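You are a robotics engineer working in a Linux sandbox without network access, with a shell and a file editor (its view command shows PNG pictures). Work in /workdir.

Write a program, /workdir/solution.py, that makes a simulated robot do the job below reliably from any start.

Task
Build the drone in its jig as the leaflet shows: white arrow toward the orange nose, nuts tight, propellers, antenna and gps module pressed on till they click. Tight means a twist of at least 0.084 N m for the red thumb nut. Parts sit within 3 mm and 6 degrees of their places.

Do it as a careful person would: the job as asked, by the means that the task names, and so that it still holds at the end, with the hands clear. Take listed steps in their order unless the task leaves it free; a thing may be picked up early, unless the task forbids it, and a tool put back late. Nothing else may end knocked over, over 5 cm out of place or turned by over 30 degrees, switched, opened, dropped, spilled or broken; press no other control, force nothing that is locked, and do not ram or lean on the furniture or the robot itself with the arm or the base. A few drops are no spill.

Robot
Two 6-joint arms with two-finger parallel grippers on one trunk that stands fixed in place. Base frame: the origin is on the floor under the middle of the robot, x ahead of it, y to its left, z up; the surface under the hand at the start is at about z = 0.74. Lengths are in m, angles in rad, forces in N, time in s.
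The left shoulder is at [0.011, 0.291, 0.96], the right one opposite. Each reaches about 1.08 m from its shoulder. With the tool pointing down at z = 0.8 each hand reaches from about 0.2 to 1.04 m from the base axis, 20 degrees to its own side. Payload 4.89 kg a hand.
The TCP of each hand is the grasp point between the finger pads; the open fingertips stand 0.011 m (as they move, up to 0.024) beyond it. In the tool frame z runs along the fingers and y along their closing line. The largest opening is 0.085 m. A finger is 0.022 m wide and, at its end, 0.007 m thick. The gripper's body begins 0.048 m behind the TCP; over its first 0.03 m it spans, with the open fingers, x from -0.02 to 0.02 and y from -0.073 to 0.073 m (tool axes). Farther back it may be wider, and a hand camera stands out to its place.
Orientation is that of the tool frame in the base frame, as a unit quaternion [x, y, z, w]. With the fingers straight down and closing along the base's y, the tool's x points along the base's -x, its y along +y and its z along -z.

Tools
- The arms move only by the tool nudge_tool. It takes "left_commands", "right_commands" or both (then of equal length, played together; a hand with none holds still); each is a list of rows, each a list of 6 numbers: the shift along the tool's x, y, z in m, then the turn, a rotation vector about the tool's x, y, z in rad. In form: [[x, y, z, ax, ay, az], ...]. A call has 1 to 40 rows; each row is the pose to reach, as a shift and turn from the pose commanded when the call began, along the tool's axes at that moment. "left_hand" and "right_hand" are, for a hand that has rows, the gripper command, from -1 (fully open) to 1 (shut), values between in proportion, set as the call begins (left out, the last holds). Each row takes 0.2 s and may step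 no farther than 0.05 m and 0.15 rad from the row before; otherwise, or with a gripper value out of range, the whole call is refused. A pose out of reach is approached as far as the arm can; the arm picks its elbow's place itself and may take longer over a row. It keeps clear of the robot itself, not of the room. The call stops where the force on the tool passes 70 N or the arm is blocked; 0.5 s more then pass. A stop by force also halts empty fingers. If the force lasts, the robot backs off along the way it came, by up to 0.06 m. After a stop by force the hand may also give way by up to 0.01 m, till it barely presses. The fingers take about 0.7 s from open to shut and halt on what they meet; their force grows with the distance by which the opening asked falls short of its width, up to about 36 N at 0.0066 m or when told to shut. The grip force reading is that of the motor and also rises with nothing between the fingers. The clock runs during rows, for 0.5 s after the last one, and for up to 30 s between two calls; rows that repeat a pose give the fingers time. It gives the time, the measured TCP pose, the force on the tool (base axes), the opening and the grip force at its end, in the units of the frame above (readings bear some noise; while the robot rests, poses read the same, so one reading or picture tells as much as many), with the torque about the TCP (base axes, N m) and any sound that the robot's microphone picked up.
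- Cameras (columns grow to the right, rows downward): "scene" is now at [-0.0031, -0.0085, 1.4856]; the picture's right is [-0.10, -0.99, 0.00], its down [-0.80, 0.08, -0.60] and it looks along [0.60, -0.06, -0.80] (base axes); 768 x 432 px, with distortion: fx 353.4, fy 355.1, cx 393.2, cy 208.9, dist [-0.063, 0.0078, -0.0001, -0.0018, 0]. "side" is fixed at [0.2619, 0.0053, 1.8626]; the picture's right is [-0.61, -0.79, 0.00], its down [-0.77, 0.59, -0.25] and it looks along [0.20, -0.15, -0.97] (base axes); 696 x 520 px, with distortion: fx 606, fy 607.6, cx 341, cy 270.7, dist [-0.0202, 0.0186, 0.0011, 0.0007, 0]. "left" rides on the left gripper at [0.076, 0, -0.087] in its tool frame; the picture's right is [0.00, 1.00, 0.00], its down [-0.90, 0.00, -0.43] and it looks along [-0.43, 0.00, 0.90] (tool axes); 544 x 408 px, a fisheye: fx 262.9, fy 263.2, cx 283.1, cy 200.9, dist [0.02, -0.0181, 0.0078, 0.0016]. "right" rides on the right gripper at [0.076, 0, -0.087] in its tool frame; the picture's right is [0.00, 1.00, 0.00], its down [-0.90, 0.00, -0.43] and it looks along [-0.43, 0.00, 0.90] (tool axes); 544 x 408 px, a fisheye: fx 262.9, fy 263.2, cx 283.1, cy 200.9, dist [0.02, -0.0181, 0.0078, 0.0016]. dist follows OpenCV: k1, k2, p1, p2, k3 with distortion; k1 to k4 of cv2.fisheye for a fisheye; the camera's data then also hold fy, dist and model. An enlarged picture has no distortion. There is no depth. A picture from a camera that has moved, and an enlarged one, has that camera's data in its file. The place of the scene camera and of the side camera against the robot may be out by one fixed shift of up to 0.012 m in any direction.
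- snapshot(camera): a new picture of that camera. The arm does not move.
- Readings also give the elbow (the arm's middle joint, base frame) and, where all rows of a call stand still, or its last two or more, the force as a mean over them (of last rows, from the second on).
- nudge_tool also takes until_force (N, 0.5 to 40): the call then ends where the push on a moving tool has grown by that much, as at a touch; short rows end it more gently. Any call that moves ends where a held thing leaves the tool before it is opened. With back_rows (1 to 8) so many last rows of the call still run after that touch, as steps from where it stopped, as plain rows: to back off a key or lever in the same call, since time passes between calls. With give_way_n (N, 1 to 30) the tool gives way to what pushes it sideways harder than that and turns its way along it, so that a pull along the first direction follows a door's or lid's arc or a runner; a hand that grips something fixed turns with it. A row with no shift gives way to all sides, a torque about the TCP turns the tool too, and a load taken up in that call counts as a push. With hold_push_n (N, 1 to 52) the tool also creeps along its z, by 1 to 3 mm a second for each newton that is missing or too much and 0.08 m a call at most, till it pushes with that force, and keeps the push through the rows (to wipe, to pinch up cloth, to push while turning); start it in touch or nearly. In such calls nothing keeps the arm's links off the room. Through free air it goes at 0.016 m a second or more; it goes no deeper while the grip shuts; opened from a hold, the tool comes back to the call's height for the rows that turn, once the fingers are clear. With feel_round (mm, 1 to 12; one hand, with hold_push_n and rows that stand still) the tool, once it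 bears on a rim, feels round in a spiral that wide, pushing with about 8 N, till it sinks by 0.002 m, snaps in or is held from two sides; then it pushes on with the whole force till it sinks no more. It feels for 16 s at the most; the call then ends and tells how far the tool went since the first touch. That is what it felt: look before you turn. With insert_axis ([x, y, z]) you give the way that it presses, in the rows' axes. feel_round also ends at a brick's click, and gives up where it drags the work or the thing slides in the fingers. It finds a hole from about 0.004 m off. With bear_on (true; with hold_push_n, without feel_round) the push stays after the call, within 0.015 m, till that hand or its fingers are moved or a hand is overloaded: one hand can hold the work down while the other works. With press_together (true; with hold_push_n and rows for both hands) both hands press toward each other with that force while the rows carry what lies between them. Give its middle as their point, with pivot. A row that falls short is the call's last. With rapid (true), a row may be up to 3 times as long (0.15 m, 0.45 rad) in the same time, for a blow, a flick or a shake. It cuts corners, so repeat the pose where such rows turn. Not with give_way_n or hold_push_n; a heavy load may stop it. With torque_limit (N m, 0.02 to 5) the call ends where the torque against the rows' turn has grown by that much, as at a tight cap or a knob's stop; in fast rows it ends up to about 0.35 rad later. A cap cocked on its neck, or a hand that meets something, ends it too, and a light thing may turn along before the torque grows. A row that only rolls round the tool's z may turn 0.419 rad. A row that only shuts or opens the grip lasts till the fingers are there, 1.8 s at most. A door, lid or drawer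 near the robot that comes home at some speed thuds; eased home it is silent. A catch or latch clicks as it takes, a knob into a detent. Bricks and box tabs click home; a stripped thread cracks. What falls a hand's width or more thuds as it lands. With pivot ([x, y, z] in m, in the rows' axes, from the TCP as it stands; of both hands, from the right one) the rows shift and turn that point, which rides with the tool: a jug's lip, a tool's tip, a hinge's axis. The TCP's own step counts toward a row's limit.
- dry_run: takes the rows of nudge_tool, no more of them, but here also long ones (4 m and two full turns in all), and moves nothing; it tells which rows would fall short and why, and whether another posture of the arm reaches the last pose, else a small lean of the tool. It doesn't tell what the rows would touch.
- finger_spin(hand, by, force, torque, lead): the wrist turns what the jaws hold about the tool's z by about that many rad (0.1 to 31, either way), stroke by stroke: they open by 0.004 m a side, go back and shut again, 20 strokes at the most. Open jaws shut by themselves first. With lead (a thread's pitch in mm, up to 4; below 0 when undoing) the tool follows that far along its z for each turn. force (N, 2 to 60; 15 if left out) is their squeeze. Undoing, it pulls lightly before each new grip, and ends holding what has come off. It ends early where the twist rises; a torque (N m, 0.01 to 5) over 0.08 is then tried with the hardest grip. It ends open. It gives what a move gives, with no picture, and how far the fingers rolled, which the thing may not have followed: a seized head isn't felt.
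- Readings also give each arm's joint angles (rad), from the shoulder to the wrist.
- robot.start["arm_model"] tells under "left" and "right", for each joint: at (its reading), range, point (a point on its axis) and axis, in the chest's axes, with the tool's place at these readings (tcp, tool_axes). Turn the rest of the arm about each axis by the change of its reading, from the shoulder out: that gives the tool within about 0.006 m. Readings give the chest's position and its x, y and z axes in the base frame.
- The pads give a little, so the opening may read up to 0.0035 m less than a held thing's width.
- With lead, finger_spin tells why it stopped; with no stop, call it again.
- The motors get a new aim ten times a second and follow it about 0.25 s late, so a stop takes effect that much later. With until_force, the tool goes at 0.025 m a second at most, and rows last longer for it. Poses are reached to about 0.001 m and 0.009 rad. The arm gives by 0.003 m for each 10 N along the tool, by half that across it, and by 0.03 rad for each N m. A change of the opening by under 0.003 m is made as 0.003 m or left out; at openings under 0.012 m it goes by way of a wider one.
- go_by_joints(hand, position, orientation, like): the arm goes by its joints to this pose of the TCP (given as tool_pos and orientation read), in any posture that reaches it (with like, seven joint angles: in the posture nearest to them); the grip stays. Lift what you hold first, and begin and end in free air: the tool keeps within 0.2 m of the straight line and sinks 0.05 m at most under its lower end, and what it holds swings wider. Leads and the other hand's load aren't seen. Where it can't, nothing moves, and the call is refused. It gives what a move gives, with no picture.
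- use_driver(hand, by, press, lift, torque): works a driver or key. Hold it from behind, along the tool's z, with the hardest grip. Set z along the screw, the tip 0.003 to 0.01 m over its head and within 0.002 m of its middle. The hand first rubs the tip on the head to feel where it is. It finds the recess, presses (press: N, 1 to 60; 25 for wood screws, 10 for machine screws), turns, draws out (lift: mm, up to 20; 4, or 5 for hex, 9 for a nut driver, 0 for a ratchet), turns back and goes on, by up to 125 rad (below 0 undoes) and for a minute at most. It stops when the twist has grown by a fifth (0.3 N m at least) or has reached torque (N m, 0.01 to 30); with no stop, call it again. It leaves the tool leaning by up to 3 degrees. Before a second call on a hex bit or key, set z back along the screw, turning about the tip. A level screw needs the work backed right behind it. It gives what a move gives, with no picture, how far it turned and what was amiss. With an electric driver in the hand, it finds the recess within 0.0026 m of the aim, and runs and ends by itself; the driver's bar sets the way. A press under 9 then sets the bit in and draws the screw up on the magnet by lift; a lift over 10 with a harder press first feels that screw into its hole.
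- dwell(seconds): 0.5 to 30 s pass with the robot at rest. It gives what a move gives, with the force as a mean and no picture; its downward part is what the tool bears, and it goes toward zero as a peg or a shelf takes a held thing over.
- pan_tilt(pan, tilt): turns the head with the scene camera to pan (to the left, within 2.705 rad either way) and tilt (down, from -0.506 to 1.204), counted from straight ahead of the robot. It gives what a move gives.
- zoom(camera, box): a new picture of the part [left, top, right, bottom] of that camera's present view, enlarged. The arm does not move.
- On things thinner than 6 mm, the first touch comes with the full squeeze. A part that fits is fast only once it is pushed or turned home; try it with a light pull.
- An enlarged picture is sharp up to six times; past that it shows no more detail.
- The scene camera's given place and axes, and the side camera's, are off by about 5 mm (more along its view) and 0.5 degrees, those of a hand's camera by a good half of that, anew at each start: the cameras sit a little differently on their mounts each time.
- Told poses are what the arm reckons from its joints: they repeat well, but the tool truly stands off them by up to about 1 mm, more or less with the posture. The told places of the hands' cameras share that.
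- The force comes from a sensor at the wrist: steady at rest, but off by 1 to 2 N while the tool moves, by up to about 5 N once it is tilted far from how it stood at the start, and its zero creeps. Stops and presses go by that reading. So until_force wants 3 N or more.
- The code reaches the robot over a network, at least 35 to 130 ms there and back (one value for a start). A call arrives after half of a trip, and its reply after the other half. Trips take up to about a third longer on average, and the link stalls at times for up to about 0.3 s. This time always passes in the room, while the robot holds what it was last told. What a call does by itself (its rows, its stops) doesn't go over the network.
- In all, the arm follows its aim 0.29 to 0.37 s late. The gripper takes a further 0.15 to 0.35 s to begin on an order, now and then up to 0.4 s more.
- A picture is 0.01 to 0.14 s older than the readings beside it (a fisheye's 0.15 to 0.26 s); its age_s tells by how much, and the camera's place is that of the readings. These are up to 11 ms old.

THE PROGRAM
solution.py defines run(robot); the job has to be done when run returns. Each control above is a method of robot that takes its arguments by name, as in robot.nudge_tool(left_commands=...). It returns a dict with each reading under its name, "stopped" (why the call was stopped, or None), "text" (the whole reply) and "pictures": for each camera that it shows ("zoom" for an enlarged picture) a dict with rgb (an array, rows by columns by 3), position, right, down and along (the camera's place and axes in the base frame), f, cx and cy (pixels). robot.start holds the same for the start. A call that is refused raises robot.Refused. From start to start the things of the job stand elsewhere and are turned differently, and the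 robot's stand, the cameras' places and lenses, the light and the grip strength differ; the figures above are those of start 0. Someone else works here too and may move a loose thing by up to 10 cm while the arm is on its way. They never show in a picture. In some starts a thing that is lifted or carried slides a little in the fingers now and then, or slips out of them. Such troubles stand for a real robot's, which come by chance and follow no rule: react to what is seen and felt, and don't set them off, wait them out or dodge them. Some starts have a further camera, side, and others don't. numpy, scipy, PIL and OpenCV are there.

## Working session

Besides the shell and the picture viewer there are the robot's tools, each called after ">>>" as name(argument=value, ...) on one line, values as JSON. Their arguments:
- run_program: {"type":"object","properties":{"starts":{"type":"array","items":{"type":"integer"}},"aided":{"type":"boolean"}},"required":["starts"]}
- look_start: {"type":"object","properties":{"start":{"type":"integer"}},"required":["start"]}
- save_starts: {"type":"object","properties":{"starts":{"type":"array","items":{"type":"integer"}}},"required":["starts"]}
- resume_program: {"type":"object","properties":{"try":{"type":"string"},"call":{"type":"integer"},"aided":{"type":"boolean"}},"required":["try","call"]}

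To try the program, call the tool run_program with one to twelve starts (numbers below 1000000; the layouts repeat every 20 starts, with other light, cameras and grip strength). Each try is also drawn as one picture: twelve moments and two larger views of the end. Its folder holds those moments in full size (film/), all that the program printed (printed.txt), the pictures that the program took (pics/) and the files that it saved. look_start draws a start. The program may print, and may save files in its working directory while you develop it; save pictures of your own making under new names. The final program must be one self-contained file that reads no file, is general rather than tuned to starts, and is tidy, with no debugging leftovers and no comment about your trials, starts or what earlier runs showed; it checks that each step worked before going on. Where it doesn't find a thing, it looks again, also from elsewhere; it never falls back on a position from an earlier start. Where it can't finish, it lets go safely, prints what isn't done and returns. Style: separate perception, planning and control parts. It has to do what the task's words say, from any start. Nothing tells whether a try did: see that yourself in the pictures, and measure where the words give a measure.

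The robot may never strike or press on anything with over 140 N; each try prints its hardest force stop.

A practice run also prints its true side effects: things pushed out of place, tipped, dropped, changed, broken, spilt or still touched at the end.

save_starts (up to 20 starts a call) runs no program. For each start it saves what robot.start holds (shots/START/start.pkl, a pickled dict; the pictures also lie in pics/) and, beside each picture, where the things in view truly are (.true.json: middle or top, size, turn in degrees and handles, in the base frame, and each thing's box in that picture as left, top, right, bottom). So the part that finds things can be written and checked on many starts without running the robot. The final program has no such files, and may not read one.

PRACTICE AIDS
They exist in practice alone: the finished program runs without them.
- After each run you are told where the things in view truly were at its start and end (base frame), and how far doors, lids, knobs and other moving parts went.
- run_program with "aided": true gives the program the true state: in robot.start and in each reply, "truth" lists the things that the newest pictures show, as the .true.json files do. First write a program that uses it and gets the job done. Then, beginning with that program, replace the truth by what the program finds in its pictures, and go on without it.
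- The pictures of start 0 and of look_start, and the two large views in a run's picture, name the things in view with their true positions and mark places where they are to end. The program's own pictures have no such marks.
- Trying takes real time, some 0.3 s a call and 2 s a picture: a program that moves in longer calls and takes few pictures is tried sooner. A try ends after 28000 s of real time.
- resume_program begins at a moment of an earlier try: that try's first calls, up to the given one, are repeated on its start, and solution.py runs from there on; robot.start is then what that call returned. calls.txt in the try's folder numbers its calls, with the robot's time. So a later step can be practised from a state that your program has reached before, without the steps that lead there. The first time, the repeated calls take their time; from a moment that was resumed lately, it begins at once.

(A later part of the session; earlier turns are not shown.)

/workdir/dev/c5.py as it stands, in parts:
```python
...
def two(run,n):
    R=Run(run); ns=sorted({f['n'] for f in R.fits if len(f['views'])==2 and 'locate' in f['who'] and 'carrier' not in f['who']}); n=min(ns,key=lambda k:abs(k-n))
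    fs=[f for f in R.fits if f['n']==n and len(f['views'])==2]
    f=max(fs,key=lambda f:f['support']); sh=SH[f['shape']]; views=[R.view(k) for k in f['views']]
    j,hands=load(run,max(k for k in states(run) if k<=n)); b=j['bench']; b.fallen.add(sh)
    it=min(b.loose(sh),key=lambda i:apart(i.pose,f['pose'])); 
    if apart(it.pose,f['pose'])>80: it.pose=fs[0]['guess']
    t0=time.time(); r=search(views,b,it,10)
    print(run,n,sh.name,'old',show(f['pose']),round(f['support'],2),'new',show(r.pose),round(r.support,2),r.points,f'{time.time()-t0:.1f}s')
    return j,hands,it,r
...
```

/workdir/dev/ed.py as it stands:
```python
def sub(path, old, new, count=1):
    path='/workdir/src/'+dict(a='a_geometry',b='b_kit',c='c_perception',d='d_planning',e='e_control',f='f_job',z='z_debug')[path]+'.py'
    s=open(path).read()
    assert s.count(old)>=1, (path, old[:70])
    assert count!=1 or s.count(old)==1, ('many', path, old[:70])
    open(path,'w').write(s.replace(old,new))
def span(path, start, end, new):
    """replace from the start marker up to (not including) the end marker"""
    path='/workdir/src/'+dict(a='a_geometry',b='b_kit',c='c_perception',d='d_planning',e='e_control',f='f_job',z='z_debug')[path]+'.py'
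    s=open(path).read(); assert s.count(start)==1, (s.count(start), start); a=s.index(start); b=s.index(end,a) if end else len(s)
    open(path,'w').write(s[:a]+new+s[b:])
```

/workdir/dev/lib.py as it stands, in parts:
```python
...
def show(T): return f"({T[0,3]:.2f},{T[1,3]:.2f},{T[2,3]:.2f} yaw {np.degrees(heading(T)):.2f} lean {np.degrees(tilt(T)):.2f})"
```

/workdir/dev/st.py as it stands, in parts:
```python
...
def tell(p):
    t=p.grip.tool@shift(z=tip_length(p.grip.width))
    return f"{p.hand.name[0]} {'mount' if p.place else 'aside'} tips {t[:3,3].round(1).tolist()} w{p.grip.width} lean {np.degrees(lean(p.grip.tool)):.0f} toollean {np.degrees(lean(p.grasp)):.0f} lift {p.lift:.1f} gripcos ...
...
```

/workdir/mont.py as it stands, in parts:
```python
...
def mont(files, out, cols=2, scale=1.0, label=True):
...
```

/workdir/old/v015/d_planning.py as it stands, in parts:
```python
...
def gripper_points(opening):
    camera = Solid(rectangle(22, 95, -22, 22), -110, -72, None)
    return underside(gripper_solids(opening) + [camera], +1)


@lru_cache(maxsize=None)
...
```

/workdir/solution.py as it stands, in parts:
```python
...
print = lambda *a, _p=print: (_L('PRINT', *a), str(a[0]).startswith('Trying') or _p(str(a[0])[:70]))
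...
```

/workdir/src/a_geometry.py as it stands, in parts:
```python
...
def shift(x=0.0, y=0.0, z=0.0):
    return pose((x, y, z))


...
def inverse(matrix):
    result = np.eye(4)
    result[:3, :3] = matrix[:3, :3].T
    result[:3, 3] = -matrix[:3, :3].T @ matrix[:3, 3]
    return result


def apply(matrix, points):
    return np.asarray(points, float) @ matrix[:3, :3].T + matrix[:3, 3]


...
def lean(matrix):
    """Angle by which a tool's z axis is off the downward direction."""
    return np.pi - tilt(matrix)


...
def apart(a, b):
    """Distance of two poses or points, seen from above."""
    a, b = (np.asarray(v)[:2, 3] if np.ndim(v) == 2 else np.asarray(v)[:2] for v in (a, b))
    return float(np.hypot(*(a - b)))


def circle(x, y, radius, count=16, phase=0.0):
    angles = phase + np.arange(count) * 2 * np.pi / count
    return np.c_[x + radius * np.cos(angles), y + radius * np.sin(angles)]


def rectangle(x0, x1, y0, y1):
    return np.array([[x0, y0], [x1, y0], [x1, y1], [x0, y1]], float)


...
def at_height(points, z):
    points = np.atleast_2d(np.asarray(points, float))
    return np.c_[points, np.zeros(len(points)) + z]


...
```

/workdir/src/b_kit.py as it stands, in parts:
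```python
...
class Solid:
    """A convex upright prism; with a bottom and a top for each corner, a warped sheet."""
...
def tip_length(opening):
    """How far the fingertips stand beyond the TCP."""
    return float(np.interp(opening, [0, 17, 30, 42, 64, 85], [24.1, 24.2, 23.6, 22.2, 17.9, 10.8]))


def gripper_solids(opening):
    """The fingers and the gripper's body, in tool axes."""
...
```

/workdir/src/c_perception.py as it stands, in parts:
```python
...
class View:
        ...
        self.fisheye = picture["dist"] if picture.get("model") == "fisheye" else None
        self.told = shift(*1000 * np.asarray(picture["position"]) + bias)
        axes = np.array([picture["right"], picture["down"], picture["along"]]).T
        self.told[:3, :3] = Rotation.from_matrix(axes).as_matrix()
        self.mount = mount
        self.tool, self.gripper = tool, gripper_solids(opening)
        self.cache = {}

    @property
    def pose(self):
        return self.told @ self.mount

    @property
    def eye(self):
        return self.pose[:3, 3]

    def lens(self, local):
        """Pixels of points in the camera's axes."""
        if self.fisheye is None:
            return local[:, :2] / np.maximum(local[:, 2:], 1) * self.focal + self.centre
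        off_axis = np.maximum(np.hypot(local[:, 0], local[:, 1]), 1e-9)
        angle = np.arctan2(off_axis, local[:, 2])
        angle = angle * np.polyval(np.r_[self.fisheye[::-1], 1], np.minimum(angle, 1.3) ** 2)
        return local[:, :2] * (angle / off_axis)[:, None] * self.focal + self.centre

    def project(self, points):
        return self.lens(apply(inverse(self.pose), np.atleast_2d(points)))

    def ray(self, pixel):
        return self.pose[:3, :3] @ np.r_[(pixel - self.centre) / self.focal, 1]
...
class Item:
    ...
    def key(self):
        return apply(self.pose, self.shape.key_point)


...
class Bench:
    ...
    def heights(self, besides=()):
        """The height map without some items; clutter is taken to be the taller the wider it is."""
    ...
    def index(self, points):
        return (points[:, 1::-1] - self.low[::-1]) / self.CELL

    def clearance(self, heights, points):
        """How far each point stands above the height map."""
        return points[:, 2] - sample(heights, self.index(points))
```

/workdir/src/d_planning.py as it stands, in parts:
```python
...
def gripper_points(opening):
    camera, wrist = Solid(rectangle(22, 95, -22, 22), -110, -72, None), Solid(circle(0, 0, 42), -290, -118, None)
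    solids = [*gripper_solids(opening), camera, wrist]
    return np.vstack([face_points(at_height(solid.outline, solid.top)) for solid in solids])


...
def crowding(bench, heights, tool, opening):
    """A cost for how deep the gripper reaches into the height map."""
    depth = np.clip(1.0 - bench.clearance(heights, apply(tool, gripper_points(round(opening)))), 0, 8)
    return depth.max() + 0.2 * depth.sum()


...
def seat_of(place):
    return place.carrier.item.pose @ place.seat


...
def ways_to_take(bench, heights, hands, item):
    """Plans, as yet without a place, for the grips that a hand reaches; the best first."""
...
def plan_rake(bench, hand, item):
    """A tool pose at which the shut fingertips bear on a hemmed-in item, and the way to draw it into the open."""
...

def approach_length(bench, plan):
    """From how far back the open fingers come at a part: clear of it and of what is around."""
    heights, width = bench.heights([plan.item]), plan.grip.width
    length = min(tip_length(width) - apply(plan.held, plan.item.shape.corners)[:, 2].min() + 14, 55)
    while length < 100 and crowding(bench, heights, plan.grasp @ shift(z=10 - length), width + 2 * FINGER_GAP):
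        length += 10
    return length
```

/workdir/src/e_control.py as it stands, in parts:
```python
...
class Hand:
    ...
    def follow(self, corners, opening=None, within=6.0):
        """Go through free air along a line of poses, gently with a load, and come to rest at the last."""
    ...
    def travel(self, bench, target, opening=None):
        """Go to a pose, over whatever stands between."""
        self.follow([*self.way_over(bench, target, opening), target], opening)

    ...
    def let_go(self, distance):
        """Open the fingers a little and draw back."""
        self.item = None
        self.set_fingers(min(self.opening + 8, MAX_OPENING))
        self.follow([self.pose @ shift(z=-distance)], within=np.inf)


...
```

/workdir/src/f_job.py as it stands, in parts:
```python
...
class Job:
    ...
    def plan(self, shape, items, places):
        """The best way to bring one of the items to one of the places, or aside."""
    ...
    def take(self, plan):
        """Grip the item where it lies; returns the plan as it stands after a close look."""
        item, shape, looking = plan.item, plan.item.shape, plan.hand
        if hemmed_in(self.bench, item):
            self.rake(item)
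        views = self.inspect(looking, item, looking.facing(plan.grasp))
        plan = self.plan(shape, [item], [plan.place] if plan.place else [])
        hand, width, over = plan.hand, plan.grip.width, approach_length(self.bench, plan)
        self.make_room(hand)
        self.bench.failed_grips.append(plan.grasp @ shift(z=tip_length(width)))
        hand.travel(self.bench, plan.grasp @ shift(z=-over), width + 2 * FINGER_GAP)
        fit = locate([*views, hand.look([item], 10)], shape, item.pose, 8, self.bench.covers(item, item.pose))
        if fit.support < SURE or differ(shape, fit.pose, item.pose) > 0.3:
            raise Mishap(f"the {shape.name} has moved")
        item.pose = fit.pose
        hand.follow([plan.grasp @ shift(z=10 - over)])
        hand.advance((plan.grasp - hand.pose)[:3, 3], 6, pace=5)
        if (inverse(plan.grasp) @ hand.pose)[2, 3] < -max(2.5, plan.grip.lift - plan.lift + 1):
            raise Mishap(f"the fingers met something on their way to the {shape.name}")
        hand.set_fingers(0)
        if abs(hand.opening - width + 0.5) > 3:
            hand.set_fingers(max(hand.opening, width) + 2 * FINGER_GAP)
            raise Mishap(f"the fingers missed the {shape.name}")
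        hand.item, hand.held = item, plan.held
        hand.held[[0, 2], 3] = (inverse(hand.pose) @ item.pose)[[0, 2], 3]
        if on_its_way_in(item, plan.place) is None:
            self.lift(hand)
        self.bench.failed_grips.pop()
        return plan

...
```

View /tmp/a.png

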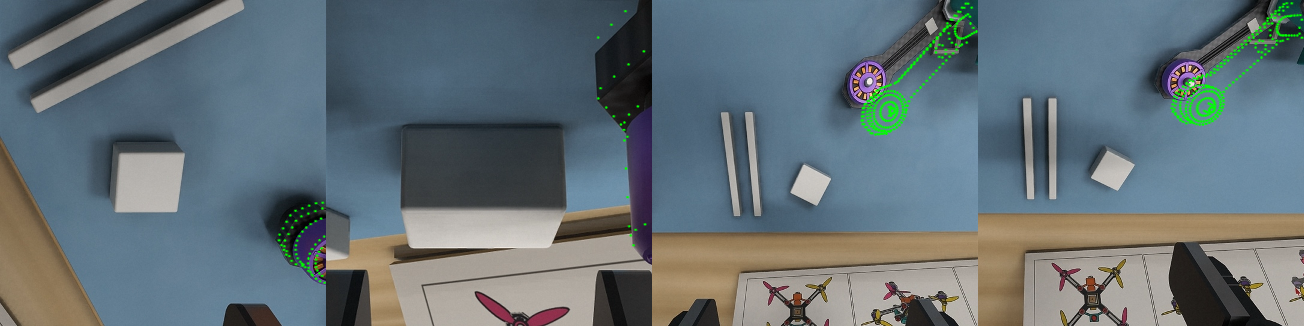

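```bash
cd /workdir/dev; cat > e7.py <<'EOF'
from ed import *
span('d','def approach_length(bench, plan):',None,'''def raised(tool, distance):
    """A tool pose, moved as steeply upward as the fingers can slide along what is between them."""
    way = np.array([0, 0, 1]) - tool[2, 1] * tool[:3, 1]
    return shift(*way * distance / np.linalg.norm(way)) @ tool
''')
sub('d','''    @property
    def seat(self):
        return seat_of(self.place) @ self.turn
''','''    @property
    def tips(self):
        return self.grasp @ shift(z=tip_length(self.grip.width))

    @property
    def headroom(self):
        """From how high the open fingers come at the item."""
        top = apply(self.item.pose, self.item.shape.corners)[:, 2].max()
        return min(top - self.tips[2, 3] + 11 * np.sin(lean(self.grasp)) + 14, 55)

    @property
    def seat(self):
        return seat_of(self.place) @ self.turn
''')
sub('d','''    camera, wrist = Solid(rectangle(22, 95, -22, 22), -110, -72, None), Solid(circle(0, 0, 42), -290, -118, None)
    solids = [*gripper_solids(opening), camera, wrist]
''','''    camera = Solid(rectangle(22, 95, -22, 22), -110, -72, None)
    wrist = [Solid(circle(0, 0, radius), -290, front, None) for radius, front in ((38, -85), (42, -118), (42, -150))]
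    solids = [*gripper_solids(opening), camera, *wrist]
''')
sub('d','''    """A cost for how deep the gripper reaches into the height map."""
    depth = np.clip(1.0 - bench.clearance(heights, apply(tool, gripper_points(round(opening)))), 0, 8)
''','''    """A cost for how deep the gripper reaches into the height map; its body counts more than its fingers."""
    points = gripper_points(round(opening))
    depth = np.clip(1.0 - bench.clearance(heights, apply(tool, points)), 0, 8) * np.where(points[:, 2] < -40, 4, 1)
''')
sub('e','self.follow([self.pose @ shift(z=-distance)], within=np.inf)','self.follow([raised(self.pose, distance)], within=np.inf)')
sub('e','"""Open the fingers a little and draw back."""','"""Open the fingers a little and raise them."""')
sub('f','hand, width, over = plan.hand, plan.grip.width, approach_length(self.bench, plan)','hand, width, headroom = plan.hand, plan.grip.width, plan.headroom')
sub('f','self.bench.failed_grips.append(plan.grasp @ shift(z=tip_length(width)))','self.bench.failed_grips.append(plan.tips)')
sub('f','hand.travel(self.bench, plan.grasp @ shift(z=-over), width','hand.travel(self.bench, raised(plan.grasp, headroom), width')
sub('f','hand.follow([plan.grasp @ shift(z=10 - over)])','hand.follow([raised(plan.grasp, headroom - 10)])')
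sub('f','if (inverse(plan.grasp) @ hand.pose)[2, 3] < -max(2.5, plan.grip.lift - plan.lift + 1):','if (hand.pose - plan.grasp)[2, 3] > max(2.5, plan.grip.lift - plan.lift + 1):')
EOF
python3 e7.py; grep -n "approach_length" *.py ../src/*.py | cut -c1-80 | head; cat > c16.py <<'EOF'
from c5 import *
ims=[]
for run,n in (('020_46',476),('020_46',588),('020_44',340),('019_28',330),('020_25',505)):
    j,hands,it,r=two(run,n); b=j['bench']; it.pose=r.pose; b.failed_grips=[]
    t0=time.time(); P=ways_to_take(b,b.heights([it]),hands,it)
    for p in P[:2]: print('    ',tell(p),round(crowding(b,b.heights([it]),p.grasp,p.grip.width+6),1),f'{time.time()-t0:.1f}s')
    h=min(hands,key=lambda h:apart(h.arm.shoulder,it.pose)); t0=time.time(); tool,way=plan_rake(b,h,it); print('     rake',show(tool),way.round(),round(crowding(b,b.heights([it]),tool,0),1),f'{time.time()-t0:.1f}s')
    H=b.heights(); c=b.index(it.key[None])[0]; k=5; im=cv2.applyColorMap(np.clip((H-745)*4,0,255).astype(np.uint8),cv2.COLORMAP_JET); im=cv2.resize(im,None,fx=k,fy=k,interpolation=cv2.INTER_NEAREST)
    px=lambda P:((b.index(P)+.5)*k).astype(np.int32)
    cv2.polylines(im,[px(apply(tool,at_height(rectangle(-11.3,11.3,-8,8),24)))],True,(255,255,255),2); a=px(np.array([tool[:3,3],tool[:3,3]+way])); cv2.arrowedLine(im,tuple(a[0]),tuple(a[1]),(255,255,255),2)
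    if P:
        for s in gripper_solids(P[0].grip.width+6)[1::4]: cv2.polylines(im,[px(apply(P[0].grasp,at_height(s.outline,s.top)))],True,(255,0,255),1)
    ims.append(cv2.getRectSubPix(im,(330,330),tuple(map(float,(c+.5)*k))))
mont(ims,'/tmp/a.png',5,label=False)
EOF
grep -E "===.*flight" ../runs/019_start28/log.txt | head -5 | cut -c1-120; python3 c16.py
```

```text
c13.py:13:for p in P[:6]: print(tell(p),round(np.degrees(heading(p.grasp))),roun
e3.py:59:span('d','def resting_pose(','def approach_length(','''def resting_pose
e6.py:84:sub('d','''def approach_length(bench, plan):''','''def plan_rake(bench,
e6.py:107:def approach_length(bench, plan):''')
e7.py:2:span('d','def approach_length(bench, plan):',None,'''def raised(tool, di
e7.py:38:sub('f','hand, width, over = plan.hand, plan.grip.width, approach_lengt
st.py:24:        for p in T[:4]: print('  ',tell(p),approach_length(b,p))
[207] === flight controller right at (742.5,-184.1,750.0 y80.7 l0.0) cost 2.7 cpu 46 real 658
[232] === flight controller left at (793.7,-23.4,757.4 y145.3 l179.5) cost 107.0 cpu 55 real 730
[256] === flight controller left at (794.3,-24.0,757.8 y-125.2 l178.5) cost 104.7 cpu 80 real 846
[278] === flight controller left at (794.5,-23.9,757.0 y-125.2 l178.4) cost 106.7 cpu 108 real 964
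[300] === flight controller left at (794.0,-24.0,757.8 y-125.2 l178.7) cost 111.7 cpu 135 real 1087
020_46 477 thumb nut old (636.43,9.44,756.22 yaw -163.38 lean 92.02) 0.78 new (636.41,9.51,756.17 yaw -169.66 lean 91.12) 0.75 104 1.1s
     l aside tips [1.2, -0.3, -0.9] w13.2 lean 72 toollean 24 lift 3.0 gripcost 24.5 cost 65.0 34.5 0.2s
     l aside tips [1.2, -0.3, -0.9] w13.2 lean 72 toollean 24 lift 1.5 gripcost 24.5 cost 67.2 38.2 0.2s
     rake (637.54,11.50,786.72 yaw 150.00 lean 180.00) [-39.  22.   0.] 0.0 0.1s
020_46 587 thumb nut old (644.02,13.57,746.25 yaw -105.32 lean 14.65) 0.57 new (636.84,8.78,755.13 yaw 41.91 lean 88.33) 0.58 153 1.2s
     l aside tips [-0.9, 0.2, -0.9] w13.2 lean 57 toollean 34 lift 3.0 gripcost 16.0 cost 76.1 53.4 0.2s
     l aside tips [-0.8, 0.5, -0.9] w13.2 lean 57 toollean 42 lift 3.0 gripcost 16.0 cost 77.8 54.3 0.2s
     rake (633.89,10.96,786.04 yaw 180.00 lean 180.00) [-39.  22.   0.] 0.0 0.1s
020_44 340 tail mount old (796.42,-79.06,777.40 yaw 75.65 lean 94.73) 0.73 new (796.48,-79.04,777.30 yaw 75.68 lean 94.76) 0.7 271 3.8s
     r aside tips [-1.0, 0.0, 3.1] w73.94 lean 57 toollean 55 lift 3.0 gripcost 35.2 cost 58.0 14.1 0.1s
     r aside tips [-1.0, 0.0, 3.1] w73.94 lean 57 toollean 55 lift 1.5 gripcost 35.2 cost 62.0 19.6 0.1s
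     rake (809.65,-79.58,803.55 yaw 180.00 lean 180.00) [-39. -22.   0.] 0.0 0.3s
019_28 326 flight controller old (793.28,-24.22,757.80 yaw -124.68 lean 179.73) 0.92 new (793.26,-24.22,757.77 yaw 55.29 lean 179.63) 0.9 291 13.1s
     r aside tips [8.8, -0.0, 3.4] w37.7 lean 143 toollean 37 lift 3.0 gripcost 67.0 cost 94.1 20.7 0.1s
     r aside tips [8.8, -0.0, 3.4] w37.7 lean 143 toollean 37 lift 1.5 gripcost 67.0 cost 95.0 23.1 0.1s
     rake (793.23,-24.21,778.71 yaw -150.00 lean 180.00) [ 12. -43.   0.] 0.0 0.3s
020_25 505 gps module old (773.22,-45.49,761.45 yaw -116.24 lean 175.53) 0.73 new (773.50,-44.89,761.17 yaw 152.88 lean 161.57) 0.6 90 4.2s
     r aside tips [-0.0, -8.8, 7.4] w25 lean 143 toollean 18 lift 3.0 gripcost 67.0 cost 73.8 0.1 0.1s
     r aside tips [-0.0, -8.8, 7.4] w25 lean 143 toollean 18 lift 1.5 gripcost 67.0 cost 76.1 3.9 0.1s
     rake (774.46,-42.90,789.30 yaw -150.00 lean 180.00) [45.  0.  0.] 0.0 0.3s
```

View /tmp/a.png

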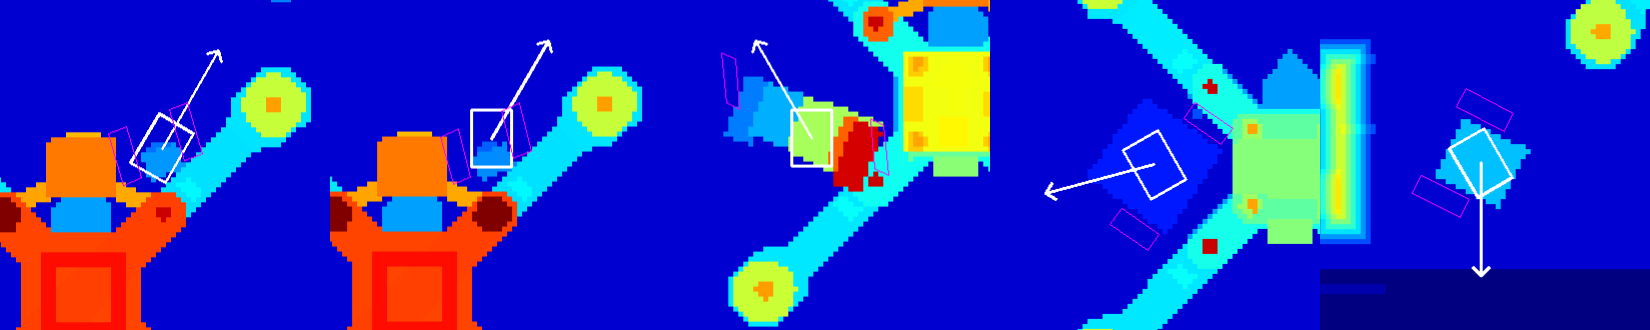

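```bash
cd /workdir; ls; wc -l src/*.py; cat build.py
```

```text
build.py
dev
mont.py
old
pics
runs
shots
solution.py
src
start0
   134 src/a_geometry.py
   425 src/b_kit.py
   667 src/c_perception.py
   356 src/d_planning.py
   188 src/e_control.py
   414 src/f_job.py
   140 src/z_debug.py
  2324 total
import glob,sys
# python3 build.py [final | key=value ...]
final=sys.argv[1:]==['final']
s=''.join(open(f).read() for f in sorted(glob.glob('/workdir/src/[a-y]_*.py')))
if not final:
    s+=open('/workdir/src/z_debug.py').read().replace('#OPT#','_OPT.update(%r)'%dict(a.split('=') for a in sys.argv[1:]))
compile(s,'solution.py','exec')
open('/workdir/solution.py','w').write(s); print(len(s.split('\n')),'lines')
```

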